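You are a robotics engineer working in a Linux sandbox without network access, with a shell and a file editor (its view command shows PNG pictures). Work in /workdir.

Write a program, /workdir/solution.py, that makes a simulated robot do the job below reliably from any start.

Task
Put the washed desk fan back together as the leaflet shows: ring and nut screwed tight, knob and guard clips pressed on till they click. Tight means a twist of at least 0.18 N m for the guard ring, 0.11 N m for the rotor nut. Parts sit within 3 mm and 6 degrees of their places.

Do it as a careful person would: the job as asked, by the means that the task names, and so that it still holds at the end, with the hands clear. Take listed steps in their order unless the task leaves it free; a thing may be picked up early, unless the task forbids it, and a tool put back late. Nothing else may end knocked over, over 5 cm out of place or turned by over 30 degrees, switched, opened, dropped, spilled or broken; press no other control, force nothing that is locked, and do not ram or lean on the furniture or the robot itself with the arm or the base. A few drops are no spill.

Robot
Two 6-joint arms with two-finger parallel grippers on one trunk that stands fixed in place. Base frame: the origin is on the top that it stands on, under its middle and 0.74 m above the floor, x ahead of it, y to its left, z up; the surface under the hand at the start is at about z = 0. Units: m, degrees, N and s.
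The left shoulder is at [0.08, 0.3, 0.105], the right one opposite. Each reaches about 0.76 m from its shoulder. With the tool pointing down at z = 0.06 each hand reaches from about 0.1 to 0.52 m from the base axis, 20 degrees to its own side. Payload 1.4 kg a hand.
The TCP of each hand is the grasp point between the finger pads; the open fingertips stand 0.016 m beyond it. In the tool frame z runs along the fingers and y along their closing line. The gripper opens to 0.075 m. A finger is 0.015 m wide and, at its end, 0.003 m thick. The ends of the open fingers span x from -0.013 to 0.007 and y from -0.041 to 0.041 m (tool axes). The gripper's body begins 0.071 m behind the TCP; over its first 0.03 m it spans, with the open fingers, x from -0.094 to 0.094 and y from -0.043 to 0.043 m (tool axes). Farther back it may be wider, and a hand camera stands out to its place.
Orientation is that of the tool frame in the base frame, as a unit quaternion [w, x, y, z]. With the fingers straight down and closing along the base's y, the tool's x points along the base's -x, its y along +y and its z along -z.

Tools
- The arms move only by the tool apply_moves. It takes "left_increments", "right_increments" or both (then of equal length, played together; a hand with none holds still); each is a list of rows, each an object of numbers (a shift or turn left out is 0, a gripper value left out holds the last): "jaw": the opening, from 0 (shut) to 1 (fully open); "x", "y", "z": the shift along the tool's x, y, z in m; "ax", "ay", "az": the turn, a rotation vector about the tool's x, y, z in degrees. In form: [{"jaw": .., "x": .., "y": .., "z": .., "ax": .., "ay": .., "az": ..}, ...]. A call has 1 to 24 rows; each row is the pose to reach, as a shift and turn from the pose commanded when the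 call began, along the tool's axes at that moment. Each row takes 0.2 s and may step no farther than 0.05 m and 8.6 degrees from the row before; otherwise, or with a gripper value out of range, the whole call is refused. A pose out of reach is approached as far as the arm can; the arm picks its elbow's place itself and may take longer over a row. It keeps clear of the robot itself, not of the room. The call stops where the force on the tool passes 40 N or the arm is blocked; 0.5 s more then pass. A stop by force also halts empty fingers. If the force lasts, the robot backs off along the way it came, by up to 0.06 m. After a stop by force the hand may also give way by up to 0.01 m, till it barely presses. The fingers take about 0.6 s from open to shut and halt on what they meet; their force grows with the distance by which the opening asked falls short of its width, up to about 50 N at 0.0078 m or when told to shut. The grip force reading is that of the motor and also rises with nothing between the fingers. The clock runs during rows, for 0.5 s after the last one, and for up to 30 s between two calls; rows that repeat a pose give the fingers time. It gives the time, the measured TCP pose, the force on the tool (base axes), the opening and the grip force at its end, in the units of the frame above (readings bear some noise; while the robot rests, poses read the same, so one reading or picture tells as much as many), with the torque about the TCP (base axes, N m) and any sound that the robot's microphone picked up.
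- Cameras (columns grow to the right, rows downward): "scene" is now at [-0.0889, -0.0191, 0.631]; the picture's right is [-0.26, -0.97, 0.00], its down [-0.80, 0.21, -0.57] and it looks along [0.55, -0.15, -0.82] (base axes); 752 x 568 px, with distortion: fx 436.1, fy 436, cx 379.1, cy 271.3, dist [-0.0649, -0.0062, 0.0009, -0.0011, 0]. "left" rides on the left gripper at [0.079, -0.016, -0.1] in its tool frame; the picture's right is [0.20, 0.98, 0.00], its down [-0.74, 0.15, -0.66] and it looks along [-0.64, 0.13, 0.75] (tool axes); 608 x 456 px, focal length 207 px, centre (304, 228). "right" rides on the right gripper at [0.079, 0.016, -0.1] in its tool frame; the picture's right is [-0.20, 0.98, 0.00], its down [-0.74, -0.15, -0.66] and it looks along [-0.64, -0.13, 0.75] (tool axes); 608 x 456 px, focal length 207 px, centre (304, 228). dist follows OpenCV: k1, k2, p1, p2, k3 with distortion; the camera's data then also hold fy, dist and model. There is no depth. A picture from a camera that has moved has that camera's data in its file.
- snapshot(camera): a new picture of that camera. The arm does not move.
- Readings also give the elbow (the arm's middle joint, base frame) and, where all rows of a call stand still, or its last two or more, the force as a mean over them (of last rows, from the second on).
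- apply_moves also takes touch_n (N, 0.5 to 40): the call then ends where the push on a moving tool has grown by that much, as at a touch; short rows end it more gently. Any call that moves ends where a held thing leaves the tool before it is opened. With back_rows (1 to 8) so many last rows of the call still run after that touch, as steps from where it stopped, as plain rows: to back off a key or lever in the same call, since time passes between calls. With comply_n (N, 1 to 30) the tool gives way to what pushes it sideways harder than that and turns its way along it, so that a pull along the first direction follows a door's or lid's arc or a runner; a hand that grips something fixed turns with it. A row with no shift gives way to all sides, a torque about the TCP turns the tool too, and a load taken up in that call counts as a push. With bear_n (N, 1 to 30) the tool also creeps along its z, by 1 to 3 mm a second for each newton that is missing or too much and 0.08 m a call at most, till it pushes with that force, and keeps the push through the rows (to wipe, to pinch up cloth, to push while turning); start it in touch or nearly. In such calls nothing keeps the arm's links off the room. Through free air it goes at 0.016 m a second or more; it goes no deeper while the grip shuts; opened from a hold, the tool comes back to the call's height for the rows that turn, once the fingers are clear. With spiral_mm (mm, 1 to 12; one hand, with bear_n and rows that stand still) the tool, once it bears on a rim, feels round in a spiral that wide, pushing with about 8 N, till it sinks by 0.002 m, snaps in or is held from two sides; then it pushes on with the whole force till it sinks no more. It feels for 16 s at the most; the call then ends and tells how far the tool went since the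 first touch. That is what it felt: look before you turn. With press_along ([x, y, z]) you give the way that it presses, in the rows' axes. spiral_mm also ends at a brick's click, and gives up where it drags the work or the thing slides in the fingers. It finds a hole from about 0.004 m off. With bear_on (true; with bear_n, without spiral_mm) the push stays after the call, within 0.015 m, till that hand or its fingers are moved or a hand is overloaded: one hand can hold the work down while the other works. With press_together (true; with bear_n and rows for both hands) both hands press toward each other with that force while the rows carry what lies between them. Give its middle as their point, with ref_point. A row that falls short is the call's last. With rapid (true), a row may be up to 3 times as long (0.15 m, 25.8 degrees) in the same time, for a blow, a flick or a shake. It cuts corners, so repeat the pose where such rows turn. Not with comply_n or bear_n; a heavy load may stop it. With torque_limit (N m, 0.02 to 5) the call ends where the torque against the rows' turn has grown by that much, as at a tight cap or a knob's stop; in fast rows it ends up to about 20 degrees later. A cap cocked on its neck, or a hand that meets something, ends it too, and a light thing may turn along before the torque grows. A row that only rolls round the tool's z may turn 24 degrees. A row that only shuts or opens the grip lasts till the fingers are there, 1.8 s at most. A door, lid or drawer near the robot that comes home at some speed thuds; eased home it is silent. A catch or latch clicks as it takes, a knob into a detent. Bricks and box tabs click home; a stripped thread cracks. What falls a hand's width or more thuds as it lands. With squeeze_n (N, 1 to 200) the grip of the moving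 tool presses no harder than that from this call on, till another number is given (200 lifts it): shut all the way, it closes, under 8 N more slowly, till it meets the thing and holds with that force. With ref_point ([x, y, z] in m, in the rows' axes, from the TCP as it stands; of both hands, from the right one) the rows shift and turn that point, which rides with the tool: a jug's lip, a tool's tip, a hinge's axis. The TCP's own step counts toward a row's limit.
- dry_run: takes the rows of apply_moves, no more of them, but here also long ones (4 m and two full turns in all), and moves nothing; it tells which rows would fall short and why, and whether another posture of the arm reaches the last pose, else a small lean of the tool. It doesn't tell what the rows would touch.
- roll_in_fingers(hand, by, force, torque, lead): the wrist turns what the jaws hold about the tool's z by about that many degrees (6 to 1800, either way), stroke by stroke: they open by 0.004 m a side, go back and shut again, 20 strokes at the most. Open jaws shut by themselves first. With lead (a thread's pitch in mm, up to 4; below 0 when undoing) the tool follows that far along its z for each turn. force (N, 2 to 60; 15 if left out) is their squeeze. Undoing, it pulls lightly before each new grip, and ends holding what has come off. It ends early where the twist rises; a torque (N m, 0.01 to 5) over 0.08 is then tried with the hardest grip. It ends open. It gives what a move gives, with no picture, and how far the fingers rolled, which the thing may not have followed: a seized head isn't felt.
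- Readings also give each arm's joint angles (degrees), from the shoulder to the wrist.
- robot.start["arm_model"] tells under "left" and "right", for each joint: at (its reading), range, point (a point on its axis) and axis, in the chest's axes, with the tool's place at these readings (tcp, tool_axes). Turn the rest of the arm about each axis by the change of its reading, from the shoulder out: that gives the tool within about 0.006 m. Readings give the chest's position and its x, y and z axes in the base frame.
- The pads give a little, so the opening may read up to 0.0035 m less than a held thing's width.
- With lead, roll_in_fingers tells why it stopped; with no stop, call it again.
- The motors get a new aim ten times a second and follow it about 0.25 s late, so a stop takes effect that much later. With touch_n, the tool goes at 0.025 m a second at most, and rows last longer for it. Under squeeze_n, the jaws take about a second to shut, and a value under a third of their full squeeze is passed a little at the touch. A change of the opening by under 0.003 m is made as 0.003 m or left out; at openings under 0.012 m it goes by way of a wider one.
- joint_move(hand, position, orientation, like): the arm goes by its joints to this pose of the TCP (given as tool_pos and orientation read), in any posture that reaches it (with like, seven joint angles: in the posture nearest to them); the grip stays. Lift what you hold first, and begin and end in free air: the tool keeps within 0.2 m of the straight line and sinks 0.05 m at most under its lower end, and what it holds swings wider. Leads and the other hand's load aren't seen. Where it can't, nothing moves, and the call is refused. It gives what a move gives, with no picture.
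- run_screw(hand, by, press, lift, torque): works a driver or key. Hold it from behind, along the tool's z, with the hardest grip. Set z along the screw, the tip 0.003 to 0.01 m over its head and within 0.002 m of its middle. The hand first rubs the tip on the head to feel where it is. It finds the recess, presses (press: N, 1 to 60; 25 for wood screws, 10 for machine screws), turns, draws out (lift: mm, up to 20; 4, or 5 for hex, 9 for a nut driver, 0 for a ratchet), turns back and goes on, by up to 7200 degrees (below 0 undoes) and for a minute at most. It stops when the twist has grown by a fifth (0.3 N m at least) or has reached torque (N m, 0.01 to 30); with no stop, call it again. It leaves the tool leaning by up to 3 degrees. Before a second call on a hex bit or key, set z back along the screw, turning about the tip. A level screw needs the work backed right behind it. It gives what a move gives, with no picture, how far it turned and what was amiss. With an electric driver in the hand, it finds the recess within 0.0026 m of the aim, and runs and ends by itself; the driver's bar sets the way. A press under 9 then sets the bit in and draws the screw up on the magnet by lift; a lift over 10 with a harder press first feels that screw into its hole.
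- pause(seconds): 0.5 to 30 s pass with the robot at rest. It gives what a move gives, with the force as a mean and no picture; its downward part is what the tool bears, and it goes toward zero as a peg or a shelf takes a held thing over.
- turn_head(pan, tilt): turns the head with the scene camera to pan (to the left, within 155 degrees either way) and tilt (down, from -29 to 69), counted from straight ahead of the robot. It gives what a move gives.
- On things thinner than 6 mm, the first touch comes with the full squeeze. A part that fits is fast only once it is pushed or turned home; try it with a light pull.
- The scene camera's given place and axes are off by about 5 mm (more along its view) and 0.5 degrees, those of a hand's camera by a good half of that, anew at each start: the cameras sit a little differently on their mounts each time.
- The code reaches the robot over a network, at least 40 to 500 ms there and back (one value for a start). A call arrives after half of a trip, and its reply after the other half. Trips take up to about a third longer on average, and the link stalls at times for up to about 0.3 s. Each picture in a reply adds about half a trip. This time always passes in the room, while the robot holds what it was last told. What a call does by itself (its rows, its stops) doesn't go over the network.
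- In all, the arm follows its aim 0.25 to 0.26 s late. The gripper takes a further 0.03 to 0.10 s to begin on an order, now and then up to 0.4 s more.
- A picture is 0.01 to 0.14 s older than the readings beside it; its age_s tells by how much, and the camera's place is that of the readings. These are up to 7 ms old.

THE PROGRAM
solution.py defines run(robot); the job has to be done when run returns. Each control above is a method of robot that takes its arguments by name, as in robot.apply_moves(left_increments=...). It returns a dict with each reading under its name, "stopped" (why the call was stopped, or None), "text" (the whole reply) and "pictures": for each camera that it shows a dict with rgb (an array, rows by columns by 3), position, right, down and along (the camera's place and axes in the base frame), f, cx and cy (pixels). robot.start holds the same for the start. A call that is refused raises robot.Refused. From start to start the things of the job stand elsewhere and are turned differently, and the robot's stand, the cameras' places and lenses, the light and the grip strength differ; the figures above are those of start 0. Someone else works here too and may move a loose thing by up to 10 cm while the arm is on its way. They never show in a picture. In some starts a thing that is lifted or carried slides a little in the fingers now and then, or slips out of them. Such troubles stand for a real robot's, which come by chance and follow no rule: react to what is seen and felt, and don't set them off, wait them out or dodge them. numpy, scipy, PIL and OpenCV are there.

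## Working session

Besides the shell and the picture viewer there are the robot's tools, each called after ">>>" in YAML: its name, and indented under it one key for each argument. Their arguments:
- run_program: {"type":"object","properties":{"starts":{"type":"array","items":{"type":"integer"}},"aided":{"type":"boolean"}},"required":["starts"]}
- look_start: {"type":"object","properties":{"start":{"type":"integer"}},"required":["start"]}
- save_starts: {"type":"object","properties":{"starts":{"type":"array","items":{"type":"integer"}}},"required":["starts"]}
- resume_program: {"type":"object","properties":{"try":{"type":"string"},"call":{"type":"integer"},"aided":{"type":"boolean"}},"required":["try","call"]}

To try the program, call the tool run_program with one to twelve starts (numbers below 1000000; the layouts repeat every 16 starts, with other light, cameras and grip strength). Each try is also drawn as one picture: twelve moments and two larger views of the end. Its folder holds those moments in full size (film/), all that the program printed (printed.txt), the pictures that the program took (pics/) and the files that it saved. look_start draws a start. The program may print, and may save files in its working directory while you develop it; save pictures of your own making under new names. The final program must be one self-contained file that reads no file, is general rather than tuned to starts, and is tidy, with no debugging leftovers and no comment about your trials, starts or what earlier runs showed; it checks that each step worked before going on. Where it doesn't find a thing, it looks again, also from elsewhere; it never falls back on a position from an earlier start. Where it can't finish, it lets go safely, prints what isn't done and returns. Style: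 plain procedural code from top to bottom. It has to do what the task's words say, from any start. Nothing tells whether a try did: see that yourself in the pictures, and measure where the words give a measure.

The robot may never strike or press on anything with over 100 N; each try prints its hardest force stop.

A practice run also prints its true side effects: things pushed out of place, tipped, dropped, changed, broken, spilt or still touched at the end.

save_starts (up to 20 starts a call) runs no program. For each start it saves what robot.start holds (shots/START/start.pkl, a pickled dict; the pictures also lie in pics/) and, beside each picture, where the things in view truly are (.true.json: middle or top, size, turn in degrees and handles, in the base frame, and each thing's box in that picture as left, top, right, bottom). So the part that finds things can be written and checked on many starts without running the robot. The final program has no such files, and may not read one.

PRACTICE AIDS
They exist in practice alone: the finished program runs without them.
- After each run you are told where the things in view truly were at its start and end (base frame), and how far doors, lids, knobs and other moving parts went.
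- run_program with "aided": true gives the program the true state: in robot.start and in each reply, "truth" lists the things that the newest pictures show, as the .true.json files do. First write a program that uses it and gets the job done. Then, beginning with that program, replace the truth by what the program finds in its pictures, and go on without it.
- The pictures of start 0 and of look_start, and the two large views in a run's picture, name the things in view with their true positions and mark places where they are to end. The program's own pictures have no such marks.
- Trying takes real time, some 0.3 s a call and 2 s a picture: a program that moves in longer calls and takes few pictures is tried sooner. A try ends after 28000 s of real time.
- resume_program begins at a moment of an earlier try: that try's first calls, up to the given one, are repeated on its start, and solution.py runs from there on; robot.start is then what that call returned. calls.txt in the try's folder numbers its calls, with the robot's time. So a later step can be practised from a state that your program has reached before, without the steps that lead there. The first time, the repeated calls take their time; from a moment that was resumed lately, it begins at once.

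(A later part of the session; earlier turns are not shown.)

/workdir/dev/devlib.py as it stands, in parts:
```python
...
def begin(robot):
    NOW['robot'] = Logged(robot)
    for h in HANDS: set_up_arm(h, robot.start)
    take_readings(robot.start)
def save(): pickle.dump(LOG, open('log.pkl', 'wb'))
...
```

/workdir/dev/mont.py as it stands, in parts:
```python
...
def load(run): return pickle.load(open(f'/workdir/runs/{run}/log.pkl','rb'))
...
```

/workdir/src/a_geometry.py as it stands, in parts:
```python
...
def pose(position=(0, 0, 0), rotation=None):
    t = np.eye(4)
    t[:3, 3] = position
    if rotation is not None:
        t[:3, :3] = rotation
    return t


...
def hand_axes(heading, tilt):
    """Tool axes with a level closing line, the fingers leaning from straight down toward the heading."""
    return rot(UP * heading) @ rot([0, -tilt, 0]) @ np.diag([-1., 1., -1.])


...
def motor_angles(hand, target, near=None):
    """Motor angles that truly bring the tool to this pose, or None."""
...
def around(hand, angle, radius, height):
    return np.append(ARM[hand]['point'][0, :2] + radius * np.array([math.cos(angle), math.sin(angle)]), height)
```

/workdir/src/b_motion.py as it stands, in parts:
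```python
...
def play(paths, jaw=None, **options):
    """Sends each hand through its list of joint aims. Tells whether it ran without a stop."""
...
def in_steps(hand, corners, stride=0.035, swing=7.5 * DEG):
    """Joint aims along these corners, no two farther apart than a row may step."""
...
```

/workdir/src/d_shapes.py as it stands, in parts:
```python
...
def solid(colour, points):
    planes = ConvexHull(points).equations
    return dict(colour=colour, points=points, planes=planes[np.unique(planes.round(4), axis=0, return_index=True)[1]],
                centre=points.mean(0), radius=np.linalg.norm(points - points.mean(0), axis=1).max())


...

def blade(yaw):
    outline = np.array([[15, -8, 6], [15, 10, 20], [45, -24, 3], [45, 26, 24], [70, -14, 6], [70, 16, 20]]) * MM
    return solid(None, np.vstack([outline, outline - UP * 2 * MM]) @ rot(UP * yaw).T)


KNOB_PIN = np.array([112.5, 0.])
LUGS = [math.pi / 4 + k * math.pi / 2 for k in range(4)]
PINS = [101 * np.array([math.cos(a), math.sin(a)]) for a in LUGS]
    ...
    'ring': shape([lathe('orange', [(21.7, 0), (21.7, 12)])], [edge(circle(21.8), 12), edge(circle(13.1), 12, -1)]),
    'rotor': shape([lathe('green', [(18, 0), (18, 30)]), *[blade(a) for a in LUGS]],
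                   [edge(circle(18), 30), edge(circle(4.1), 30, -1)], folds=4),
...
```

View /workdir/v/a.png

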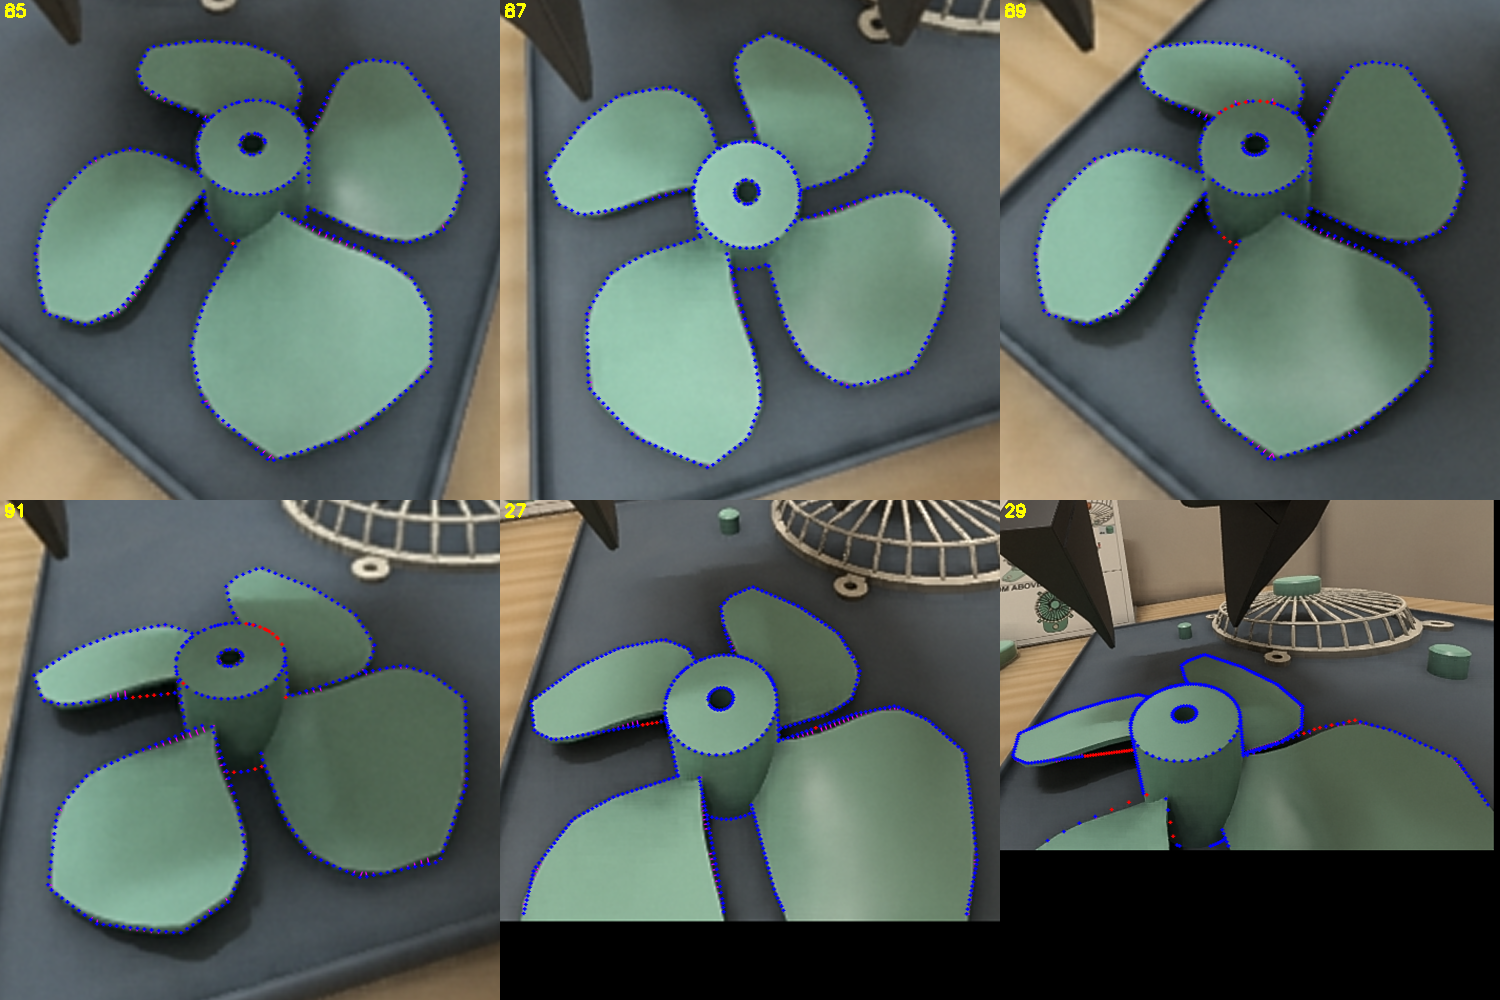

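```bash
cd /workdir && python - <<'EOF'
s=open('src/d_shapes.py').read()
a=s.index("def blade("); b=s.index("KNOB_PIN =")
s=s[:a]+'''def blade(yaw):
    rim = np.array([(16, -6.6, 4.7), (34, -18.4, 4.4), (46, -22.7, 4.5), (59.3, -19.4, 4.7), (72.7, -3, 4), (71.2, 18, 10.4),
                    (62, 39, 18), (50, 43.2, 18), (40.7, 40.5, 19.4), (32, 30, 19.3), (16, 4.4, 18.2)]) * MM
    return solid('green', np.vstack([rim, rim - UP * 1.5 * MM]) @ rot(UP * yaw).T)


'''+s[b:]
s=s.replace("*[blade(a) for a in LUGS]]","*[blade(k * math.pi / 2) for k in range(4)]]")
open('src/d_shapes.py','w').write(s)
EOF
cat > solution.py <<'EOF'
import sys
sys.path.insert(0, '/workdir/dev')
from devlib import *
def eased(h, q):
    P = in_steps(h, [q]); a = ([ARM[h]['aim']] + P)[-2]
    return P[:-1] + [q + (a - q) * f for f in (0.5, 0.25, 0.1, 0.03, 0)]
def run(robot):
    begin(robot); D = []
    for h, s in (('right', 1), ('left', -1)):
        Q = motor_angles(h, pose(around(h, s * 0.2, 0.33, 0.24), hand_axes(s * 0.2, 0.55)))
        play({h: eased(h, Q)})
        for js in ((0, 3), (1, 4), (2, 5)):
            for ramp in (1, -1, 1):
                for k in range(9):
                    d = np.zeros(6); d[list(js)] = ramp * np.array([0.12, 0.25, 0.25, 0.2, 0.2, 0.2])[list(js)] * DEG
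                    a = ARM[h]['aim']; play({h: [a + 0.7 * d, a + d]})
                    D.append((h, js, (ARM[h]['aim'] - Q) / DEG, (ARM[h]['q'] - Q) / DEG))
            play({h: eased(h, Q)})
    pickle.dump(D, open('D.pkl', 'wb')); save()
EOF
```

```text
(no output)
```

>>> run_program:
  starts: [15,4]

```text
start 15: the program ran to its end; ended at 178 s after 170 calls; force stops 0; side effects: none; picture: runs/010_start15/film.png
truly, at the start (base frame, m): desk fan body middle [0.422, -0.08, 0.084], turned 95.0 degrees; rear guard middle [0.365, 0.378, 0.036], turned 2.0 degrees; fan rotor middle [0.292, -0.298, 0.02], turned -53.0 degrees; front guard middle [0.44, -0.446, 0.029], turned -88.0 degrees; speed knob middle [0.376, 0.168, 0.013], turned -88.0 degrees; guard ring middle [0.442, 0.164, 0.011], turned -74.0 degrees; rotor nut middle [0.301, 0.137, 0.015], turned -35.0 degrees; guard clip middle [0.24, 0.128, 0.013], turned 4.0 degrees; guard clip middle [0.269, 0.245, 0.013], turned -86.0 degrees; guard clip middle [0.317, -0.532, 0.013], turned -37.0 degrees; left fan tray middle [0.368, 0.272, 0.006], turned -87.0 degrees; right fan tray middle [0.376, -0.381, 0.006], turned -88.0 degrees; daisy t-shirt middle [0.332, 0.587, 0.044], its own corners (two of the hem, then the upper outer ends) [[0.34, 0.493, 0.003], [0.314, 0.597, 0.002], [0.461, 0.506, 0.012], [0.273, 0.518, 0.001]], the middle of its top edge [0.364, 0.697, 0.005], 12% lying open; desk fan leaflet middle [0.647, -0.045, 0.133], turned -90.0 degrees
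truly, at the end (base frame, m): desk fan body middle [0.422, -0.08, 0.084], turned 95.0 degrees; rear guard middle [0.365, 0.378, 0.036], turned 2.0 degrees; fan rotor middle [0.292, -0.298, 0.02], turned -53.0 degrees; front guard middle [0.44, -0.446, 0.029], turned -88.0 degrees; speed knob middle [0.376, 0.168, 0.013], turned -88.0 degrees; guard ring middle [0.442, 0.164, 0.011], turned -74.0 degrees; rotor nut middle [0.301, 0.137, 0.015], turned -35.0 degrees; guard clip middle [0.24, 0.128, 0.013], turned 4.0 degrees; guard clip middle [0.269, 0.245, 0.013], turned -86.0 degrees; guard clip middle [0.229, -0.466, 0.013], turned -118.0 degrees; guard clip middle [0.317, -0.532, 0.013], turned -37.0 degrees; left fan tray middle [0.368, 0.272, 0.006], turned -87.0 degrees; right fan tray middle [0.376, -0.381, 0.006], turned -88.0 degrees; desk fan leaflet middle [0.647, -0.045, 0.133], turned -90.0 degrees; daisy t-shirt middle [0.332, 0.587, 0.044], its own corners (two of the hem, then the upper outer ends) [[0.34, 0.493, 0.003], [0.314, 0.597, 0.002], [0.461, 0.506, 0.012], [0.273, 0.518, 0.001]], the middle of its top edge [0.364, 0.697, 0.005], 12% lying open

start 4: the program ran to its end; ended at 202 s after 170 calls; force stops 0; side effects: none; picture: runs/010_start4/film.png
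truly, at the start (base frame, m): desk fan body middle [0.391, 0.175, 0.084], turned 87.0 degrees; rear guard middle [0.42, 0.571, 0.036], turned 18.0 degrees; fan rotor middle [0.304, -0.079, 0.02], turned -55.0 degrees; front guard middle [0.447, -0.232, 0.029], turned -90.0 degrees; speed knob middle [0.27, 0.328, 0.013], turned 0.0 degrees; guard ring middle [0.451, 0.375, 0.011], turned -16.0 degrees; rotor nut middle [0.344, 0.414, 0.015], turned -117.0 degrees; guard clip middle [0.245, 0.544, 0.013], turned -123.0 degrees; guard clip middle [0.304, 0.321, 0.013], turned 86.0 degrees; guard clip middle [0.211, -0.231, 0.008], turned -179.0 degrees; guard clip middle [0.517, -0.113, 0.013], turned 96.0 degrees; right fan tray middle [0.385, -0.165, 0.006], turned -90.0 degrees; left fan tray middle [0.385, 0.475, 0.006], turned -90.0 degrees; desk fan leaflet middle [0.647, 0.155, 0.133], turned -90.0 degrees
truly, at the end (base frame, m): desk fan body middle [0.391, 0.175, 0.084], turned 87.0 degrees; rear guard middle [0.42, 0.571, 0.036], turned 18.0 degrees; fan rotor middle [0.304, -0.079, 0.02], turned -55.0 degrees; front guard middle [0.447, -0.232, 0.029], turned -90.0 degrees; speed knob middle [0.27, 0.328, 0.013], turned 0.0 degrees; guard ring middle [0.451, 0.375, 0.011], turned -16.0 degrees; rotor nut middle [0.344, 0.414, 0.015], turned -117.0 degrees; guard clip middle [0.304, 0.321, 0.013], turned 86.0 degrees; guard clip middle [0.211, -0.231, 0.008], turned -179.0 degrees; guard clip middle [0.517, -0.113, 0.013], turned 96.0 degrees; right fan tray middle [0.385, -0.165, 0.006], turned -90.0 degrees; desk fan leaflet middle [0.647, 0.155, 0.133], turned -90.0 degrees; left fan tray middle [0.385, 0.475, 0.006], turned -90.0 degrees
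```

```bash
cd /workdir && python - <<'EOF'
import pickle,numpy as np
np.set_printoptions(precision=2,suppress=True,linewidth=220)
for r in ('010_start15','010_start4'):
    D=pickle.load(open(f'runs/{r}/D.pkl','rb'))
    for h in ('right','left'):
        for j in range(6):
            R=[d for d in D if d[0]==h and j in d[1]]
            print(r[4:],h[0],j,' '.join('%5.2f'%(d[2][j]-d[3][j]) for d in R))
EOF
```

```text
start15 r 0  0.04  0.16  0.18  0.13  0.22  0.30  0.24  0.29  0.23  0.20  0.09  0.01 -0.03 -0.11 -0.22 -0.19 -0.31 -0.24 -0.13 -0.10 -0.01  0.01  0.13  0.16  0.14  0.13  0.23
start15 r 1  0.08  0.34  0.55  0.49  0.50  0.46  0.39  0.32  0.03 -0.19 -0.41 -0.62 -0.53 -0.80 -0.65 -0.73 -0.53 -0.51 -0.27 -0.09  0.20  0.33  0.41  0.23  0.14  0.37  0.16
start15 r 2  0.31  0.39  0.25  0.50  0.22  0.07  0.18  0.26  0.40  0.18 -0.09 -0.32 -0.06 -0.30 -0.45 -0.27 -0.22 -0.47 -0.20  0.07  0.15  0.31  0.50  0.74  0.36  0.66  0.31
start15 r 3 -0.18 -0.08  0.09  0.33  0.08  0.21  0.43  0.02  0.21  0.02 -0.18 -0.40 -0.59 -0.29 -0.49 -0.68 -0.39 -0.57 -0.30 -0.19 -0.01  0.18 -0.02  0.19  0.10  0.30  0.11
start15 r 4  0.10 -0.00  0.19  0.32  0.19  0.39  0.54  0.61  0.09 -0.13 -0.10 -0.31 -0.49 -0.71 -0.12 -0.28 -0.51 -0.10 -0.02  0.20 -0.12  0.10  0.30  0.31  0.08  0.33  0.50
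start15 r 5  0.10  0.28  0.11  0.26  0.25  0.11  0.31  0.30  0.22  0.02 -0.20 -0.13 -0.18 -0.32 -0.42 -0.59 -0.41 -0.59 -0.20 -0.08  0.11  0.02  0.22  0.14  0.28  0.31  0.41
start15 l 0  0.06  0.22  0.25  0.32  0.25  0.14  0.12  0.22  0.20  0.10 -0.00 -0.01 -0.06 -0.07 -0.18 -0.26 -0.22 -0.13 -0.15  0.00  0.04  0.15  0.18  0.32  0.29  0.20  0.28
start15 l 1  0.06  0.30  0.45  0.03  0.28  0.10  0.36  0.24  0.07 -0.19 -0.32 -0.58 -0.69 -0.85 -0.34 -0.47 -0.46 -0.70 -0.45 -0.20  0.01  0.12  0.10  0.33  0.20  0.33  0.19
start15 l 2  0.29  0.46  0.40  0.27  0.42  0.45  0.20  0.14  0.42  0.19 -0.07 -0.26 -0.03 -0.27 -0.14  0.03 -0.13  0.13  0.37  0.17  0.40  0.36  0.20  0.43  0.30  0.34  0.42
start15 l 3 -0.16 -0.04  0.15  0.35 -0.05  0.21  0.35  0.22  0.42  0.20  0.00  0.02 -0.20 -0.36 -0.56 -0.25 -0.47 -0.28 -0.09  0.11  0.35  0.13  0.37  0.18  0.38  0.18  0.34
start15 l 4  0.09  0.26  0.30  0.16  0.42  0.52  0.39  0.61  0.12 -0.13 -0.07 -0.28 -0.29 -0.18 -0.37 -0.49 -0.39 -0.68 -0.43 -0.28 -0.10  0.09 -0.02  0.30  0.11  0.41  0.63
start15 l 5  0.19  0.34  0.51  0.30  0.46  0.31  0.10  0.30  0.10 -0.06  0.02 -0.16 -0.29 -0.30 -0.31 -0.46 -0.49 -0.35 -0.08  0.00  0.20  0.04  0.22  0.10  0.13  0.23  0.21
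start4 r 0  0.47  0.31  0.44  0.35  0.39  0.26  0.27  0.39  0.11 -0.05 -0.09 -0.13 -0.09 -0.25 -0.18 -0.07 -0.12  0.02  0.09  0.12  0.09  0.17  0.28  0.28  0.23  0.14  0.07
start4 r 1  0.00  0.26  0.24  0.47  0.34  0.47  0.52  0.12  0.36  0.09 -0.17 -0.42 -0.64 -0.60 -0.56 -0.81 -0.80 -0.65 -0.41 -0.18  0.08  0.33  0.31  0.48  0.52  0.59 -0.03
start4 r 2  0.39  0.64  0.68  0.21 -0.03  0.22 -0.11  0.16  0.22  0.01  0.15 -0.08 -0.03 -0.11 -0.14  0.12 -0.03 -0.10  0.16  0.40  0.36  0.61  0.76  0.24  0.07  0.21  0.36
start4 r 3 -0.01 -0.12  0.13  0.07  0.20  0.38 -0.01  0.19  0.32 -0.23 -0.43 -0.41 -0.57 -0.55 -0.51 -0.56 -0.60 -0.12 -0.08  0.12 -0.07  0.13  0.33  0.22  0.38  0.04  0.23
start4 r 4  0.18  0.38 -0.00  0.18  0.11  0.33  0.11  0.18  0.28  0.09 -0.11 -0.32 -0.10 -0.09 -0.02 -0.31 -0.31 -0.11  0.03  0.22  0.51  0.33  0.09  0.30  0.28  0.31  0.38
start4 r 5  0.20  0.42  0.08  0.31  0.07  0.20  0.38  0.09  0.22 -0.01 -0.21  0.11 -0.18 -0.30 -0.08 -0.30 -0.18 -0.39 -0.11  0.10  0.10  0.21 -0.08  0.09 -0.08  0.18  0.10
start4 l 0  0.19  0.20  0.41  0.45  0.08  0.09  0.31  0.51  0.43  0.31  0.08 -0.00 -0.04  0.04 -0.22 -0.25 -0.31 -0.36 -0.33 -0.29 -0.21 -0.10 -0.04 -0.02  0.09  0.23  0.30
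start4 l 1  0.12  0.31  0.46  0.19  0.31  0.58  0.29  0.17  0.42  0.16 -0.10 -0.33 -0.48 -0.73 -0.66 -0.76 -0.90 -0.53 -0.29 -0.03  0.23  0.42  0.35  0.58  0.45  0.16  0.45
start4 l 2  0.34  0.21  0.23  0.42  0.55  0.68  0.13  0.37  0.42  0.20 -0.03  0.18  0.29  0.06 -0.09 -0.10 -0.35 -0.41 -0.18  0.06  0.32  0.18  0.12  0.36  0.62  0.67  0.01
start4 l 3 -0.05  0.17  0.13  0.35  0.24  0.42  0.60  0.23  0.43  0.23  0.03 -0.17 -0.36 -0.34 -0.40 -0.34 -0.44 -0.54 -0.26 -0.07  0.15  0.02  0.23  0.23  0.43  0.11  0.03
start4 l 4  0.09 -0.13  0.10  0.09  0.31  0.08  0.27  0.31  0.51  0.22  0.17 -0.08 -0.07 -0.01 -0.28 -0.38 -0.41 -0.44 -0.31 -0.10  0.11  0.09  0.28  0.48  0.31  0.58  0.40
start4 l 5  0.01  0.23  0.39  0.28  0.18  0.29  0.29  0.30  0.28  0.06 -0.13 -0.32 -0.12 -0.39 -0.04 -0.30 -0.11 -0.30 -0.14  0.07  0.20  0.17  0.10 -0.02  0.21  0.20  0.31
```

```bash
cd /workdir; ls; ls src dev runs v; wc -l src/*.py dev/*.py; cat src/a_geometry.py src/b_motion.py
```

```text
dev
pics
runs
shots
solution.py
src
start0
v
dev:
__pycache__
ba.py
base.py
devlib.py
dims.py
errfit.py
errfit_g.py
geo.py
kin.py
lag.py
mont.py
sfm.py
t_cal.py
t_geo.py

runs:
002_start3
003_start3
004_start3
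005_start19
005_start3
005_start35
006_start3
007_start3
008_start3
009_start15
010_start15
010_start4

src:
a_geometry.py
b_motion.py
c_cameras.py
d_shapes.py
e_fitting.py

v:
a.png
b.png
ba.pkl
fit9.pkl
geo4.pkl
geo9.pkl
grip.png
leaf0.png
match.pkl
sc0.png
sc1.png
sc2.png
sc3.png
  215 src/a_geometry.py
   67 src/b_motion.py
  208 src/c_cameras.py
  115 src/d_shapes.py
  186 src/e_fitting.py
   40 dev/ba.py
   86 dev/base.py
   29 dev/devlib.py
   39 dev/dims.py
   43 dev/errfit.py
    5 dev/errfit_g.py
   52 dev/geo.py
   37 dev/kin.py
   27 dev/lag.py
   19 dev/mont.py
   58 dev/sfm.py
   15 dev/t_cal.py
   11 dev/t_geo.py
 1252 total
"""Puts the washed desk fan back together in the order of its leaflet."""
import math

import cv2
import numpy as np
from scipy import ndimage, sparse
from scipy.sparse.csgraph import connected_components
from scipy.spatial import ConvexHull
from scipy.spatial.transform import Rotation

HANDS = ('left', 'right')
UP = np.array([0., 0., 1.])
MM = 0.001
DEG = math.pi / 180
NOW = {}    # the robot and its newest readings
ARM = {}    # per hand: joint model, calibration, command, load


# ---------------------------------------------------------------- geometry
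# A pose is a 4 x 4 matrix. Angles are in radians unless a name says otherwise.

def skew(v):
    return np.array([[0, -v[2], v[1]], [v[2], 0, -v[0]], [-v[1], v[0], 0]], float)


def rot(v):
    angle = math.sqrt(v[0] * v[0] + v[1] * v[1] + v[2] * v[2])
    k = skew(v)
    if angle < 1e-9:
        return np.eye(3) + k
    return np.eye(3) + math.sin(angle) / angle * k + (1 - math.cos(angle)) / angle ** 2 * k @ k


def rotvec(r):
    v = np.array([r[2, 1] - r[1, 2], r[0, 2] - r[2, 0], r[1, 0] - r[0, 1]]) / 2
    sin, cos = math.sqrt(v @ v), (r[0, 0] + r[1, 1] + r[2, 2] - 1) / 2
    if cos < -0.95:
        return Rotation.from_matrix(r).as_rotvec()
    return v if sin < 1e-9 else v * math.atan2(sin, cos) / sin


def pose(position=(0, 0, 0), rotation=None):
    t = np.eye(4)
    t[:3, 3] = position
    if rotation is not None:
        t[:3, :3] = rotation
    return t


def upright(position, yaw=0.):
    return pose(position, rot(UP * yaw))


def inv(t):
    return pose(-t[:3, :3].T @ t[:3, 3], t[:3, :3].T)


def apply(t, points):
    return np.asarray(points, float) @ t[:3, :3].T + t[:3, 3]


def nudged(t, step):
    """The pose shifted by step[:3] and turned about its own origin by step[3:]."""
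    return pose(t[:3, 3] + step[:3], rot(step[3:]) @ t[:3, :3])


def raised(t, height):
    return pose(t[:3, 3] + UP * height, t[:3, :3])


def gap(a, b):
    """The step that takes pose a to pose b."""
    return np.concatenate([b[:3, 3] - a[:3, 3], rotvec(b[:3, :3] @ a[:3, :3].T)])


def norm(v):
    return float(np.linalg.norm(v))


def wrap(angle, period=2 * math.pi):
    return (angle + period / 2) % period - period / 2


def yaw_of(t):
    return math.atan2(t[1, 0] - t[0, 1], t[0, 0] + t[1, 1])


def lean_of(t):
    return math.acos(max(-1., min(1., t[2, 2])))


def orthonormal(columns):
    u, _, vt = np.linalg.svd(np.array(columns, float).T)
    return u @ vt


def hand_axes(heading, tilt):
    """Tool axes with a level closing line, the fingers leaning from straight down toward the heading."""
    return rot(UP * heading) @ rot([0, -tilt, 0]) @ np.diag([-1., 1., -1.])


# -------------------------------------------------------------- kinematics
# The joint readings come from the motors. The links stand off them by an offset that is
# calibrated at each start, and bend a little under load.

JOINTS = [0, 1, 3, 4, 5, 6]
BEND = np.array([0.04, 0.04, 0.07, 0.12, 0.6, 0.3]) * DEG    # per N m
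PLAY = np.array([0.1, 0., 0., 0.03, 0.06, 0.03]) * DEG


def set_up_arm(hand, start):
    model = start['arm_model'][hand]
    chest = np.array(start['chest position'])
    axes = np.array(model['axis'])[JOINTS]
    arm = ARM[hand] = dict(
        at=np.radians(model['at'])[JOINTS], range=np.radians(model['range'])[JOINTS],
        point=np.array(model['point'])[JOINTS] + chest, axis=axes / np.linalg.norm(axes, axis=1)[:, None],
        tool=pose(model['tcp'] + chest, orthonormal(model['tool_axes'])),
        offset=np.zeros(6), shift=np.zeros(3), mount=np.eye(4), slack=np.zeros(6), load=None, jaw=1.)
    arm['k'] = np.array([skew(a) for a in arm['axis']])
    arm['kk'] = arm['k'] @ arm['k']
    arm['camera'] = inv(arm['tool']) @ given_pose(start['pictures'][hand])
    arm['aim'] = arm['q'] = arm['at'].copy()


def given_pose(picture):
    return pose(picture['position'], orthonormal([picture['right'], picture['down'], picture['along']]))


def chain(hand, q):
    """Tool pose, joint points and joint axes for these link angles."""
    arm = ARM[hand]
    d = (q - arm['at'])[:, None, None]
    turns = np.eye(3) + np.sin(d) * arm['k'] + (1 - np.cos(d)) * arm['kk']
    r, t = np.eye(3), np.zeros(3)
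    points, axes = np.empty((6, 3)), np.empty((6, 3))
    for i in range(6):
        points[i], axes[i] = r @ arm['point'][i] + t, r @ arm['axis'][i]
        r = r @ turns[i]
        t = points[i] - r @ arm['point'][i]
    return pose(t, r) @ arm['tool'], points, axes


def levers(point, points, axes):
    """Jacobian of a frame at this point."""
    d, a = (point - points).T, axes.T
    return np.array([a[1] * d[2] - a[2] * d[1], a[2] * d[0] - a[0] * d[2], a[0] * d[1] - a[1] * d[0], *a])


def jacobian(hand, q):
    tool, points, axes = chain(hand, q)
    return levers(tool[:3, 3], points, axes)


def weight_torques(tool, points, axes):
    centres = np.array([points[0], (points[1] + points[2]) / 2, (points[2] + points[3]) / 2, points[4], points[5],
                        apply(tool, [-0.035, 0, -0.095])])
    weights = 9.8 * np.array([0, 1.2, 0.9, 0.45, 0.4, 0.6])
    beyond = np.cumsum((weights[:, None] * centres)[::-1], 0)[::-1] - np.cumsum(weights[::-1])[::-1, None] * points
    return axes[:, 1] * beyond[:, 0] - axes[:, 0] * beyond[:, 1]


def link_angles(hand, q, slack=0.):
    return q + ARM[hand]['offset'] + BEND * weight_torques(*chain(hand, q)) + slack


def true_tool(hand, q, slack=0.):
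    tool = chain(hand, link_angles(hand, q, slack))[0]
    tool[:3, 3] += ARM[hand]['shift']
    return tool


def solve_chain(hand, target, q):
    for _ in range(25):
        tool, points, axes = chain(hand, q)
        error = gap(tool, target)
        if np.abs(error).max() < 2e-5:
            return q
        j = levers(tool[:3, 3], points, axes)
        step = np.linalg.solve(j.T @ j + 1e-5 * np.eye(6), j.T @ error)
        q = q + step * min(1., 0.5 / np.abs(step).max())
    return None


def motor_angles(hand, target, near=None):
    """Motor angles that truly bring the tool to this pose, or None."""
    arm = ARM[hand]
    target = pose(target[:3, 3] - arm['shift'], target[:3, :3])
    if near is None:
        near = np.array([bearing(hand, target[:3, 3]) * arm['axis'][0, 2], 0.35, 1.4, 1., math.pi / 2, 0.])
    links = solve_chain(hand, target, near)
    if links is None:
        return None
    return 2 * (links - arm['offset']) + arm['offset'] - link_angles(hand, links - arm['offset'])


def margin(hand, q):
    """How far the joints are from their ends."""
    if q is None:
        return -1.
    ends = ARM[hand]['range']
    return float(min((q - ends[:, 0]).min(), (ends[:, 1] - q).min(), q[2] - 18 * DEG))


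def bearing(hand, point):
    d = np.asarray(point)[:2] - ARM[hand]['point'][0, :2]
    return math.atan2(d[1], d[0])


def reach(hand, point):
    return norm(np.asarray(point)[:2] - ARM[hand]['point'][0, :2])


def around(hand, angle, radius, height):
    return np.append(ARM[hand]['point'][0, :2] + radius * np.array([math.cos(angle), math.sin(angle)]), height)


# ------------------------------------------------------------------ motion

def call(name, **arguments):
    reply = getattr(NOW['robot'], name)(**arguments)
    if 'left_tool_pos' in reply:
        take_readings(reply)
    return reply


def take_readings(reply):
    NOW['reply'] = reply
    for hand in HANDS:
        arm = ARM[hand]
        w, x, y, z = reply[hand + '_orientation']
        read = pose(reply[hand + '_tool_pos'], Rotation.from_quat([x, y, z, w]).as_matrix())
        q = np.radians(reply[hand + '_joint angles'])[JOINTS]
        tool, points, axes = chain(hand, q)
        weight = np.array([1 / 1e-4] * 3 + [1 / 8e-4] * 3)
        j = levers(tool[:3, 3], points, axes) * weight[:, None]
        q = q + np.linalg.solve(j.T @ j + np.eye(6) / 6e-4 ** 2, j.T @ (gap(tool, read) * weight))
        moved = np.abs(q - arm['q']) > 0.08 * DEG
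        arm['slack'] = np.clip(arm['slack'] - (q - arm['q']) * moved, -PLAY, PLAY)
        arm['q'] = q


def tool_now(hand):
    return true_tool(hand, ARM[hand]['q'], ARM[hand]['slack'])


def rows_for(hand, aims, jaw):
    start = chain(hand, ARM[hand]['aim'])[0]
    rows = []
    for q in aims:
        t = inv(start) @ chain(hand, q)[0]
        values = np.concatenate([t[:3, 3], np.degrees(rotvec(t[:3, :3]))])
        rows.append(dict(zip(('x', 'y', 'z', 'ax', 'ay', 'az'), map(float, values))))
        if jaw is not None:
            rows[-1]['jaw'] = float(min(1., max(0., jaw)))
    return rows


def play(paths, jaw=None, **options):
    """Sends each hand through its list of joint aims. Tells whether it ran without a stop."""
    length = max(len(path) for path in paths.values())
    paths = {hand: list(path) + [path[-1]] * (length - len(path)) for hand, path in paths.items()}
    for first in range(0, length, 24):
        rows = {hand + '_increments': rows_for(hand, path[first:first + 24], jaw) for hand, path in paths.items()}
        reply = call('apply_moves', **rows, **options)
        short = reply['stopped'] or 'out of reach' in reply['text']
        for hand, path in paths.items():
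            ARM[hand]['aim'] = ARM[hand]['q'] if short else path[first:first + 24][-1]
        if short:
            return False
    return True


def in_steps(hand, corners, stride=0.035, swing=7.5 * DEG):
    """Joint aims along these corners, no two farther apart than a row may step."""
    path = []
    for a, b in zip([ARM[hand]['aim']] + list(corners), corners):
        tools = [chain(hand, a + (b - a) * k / 4)[0] for k in range(5)]
        steps = [gap(s, t) for s, t in zip(tools, tools[1:])]
        count = max(1, math.ceil(4 * max(max(norm(s[:3]) / stride, norm(s[3:]) / swing) for s in steps)))
        path += [a + (b - a) * k / count for k in range(1, count + 1)]
    return path
```

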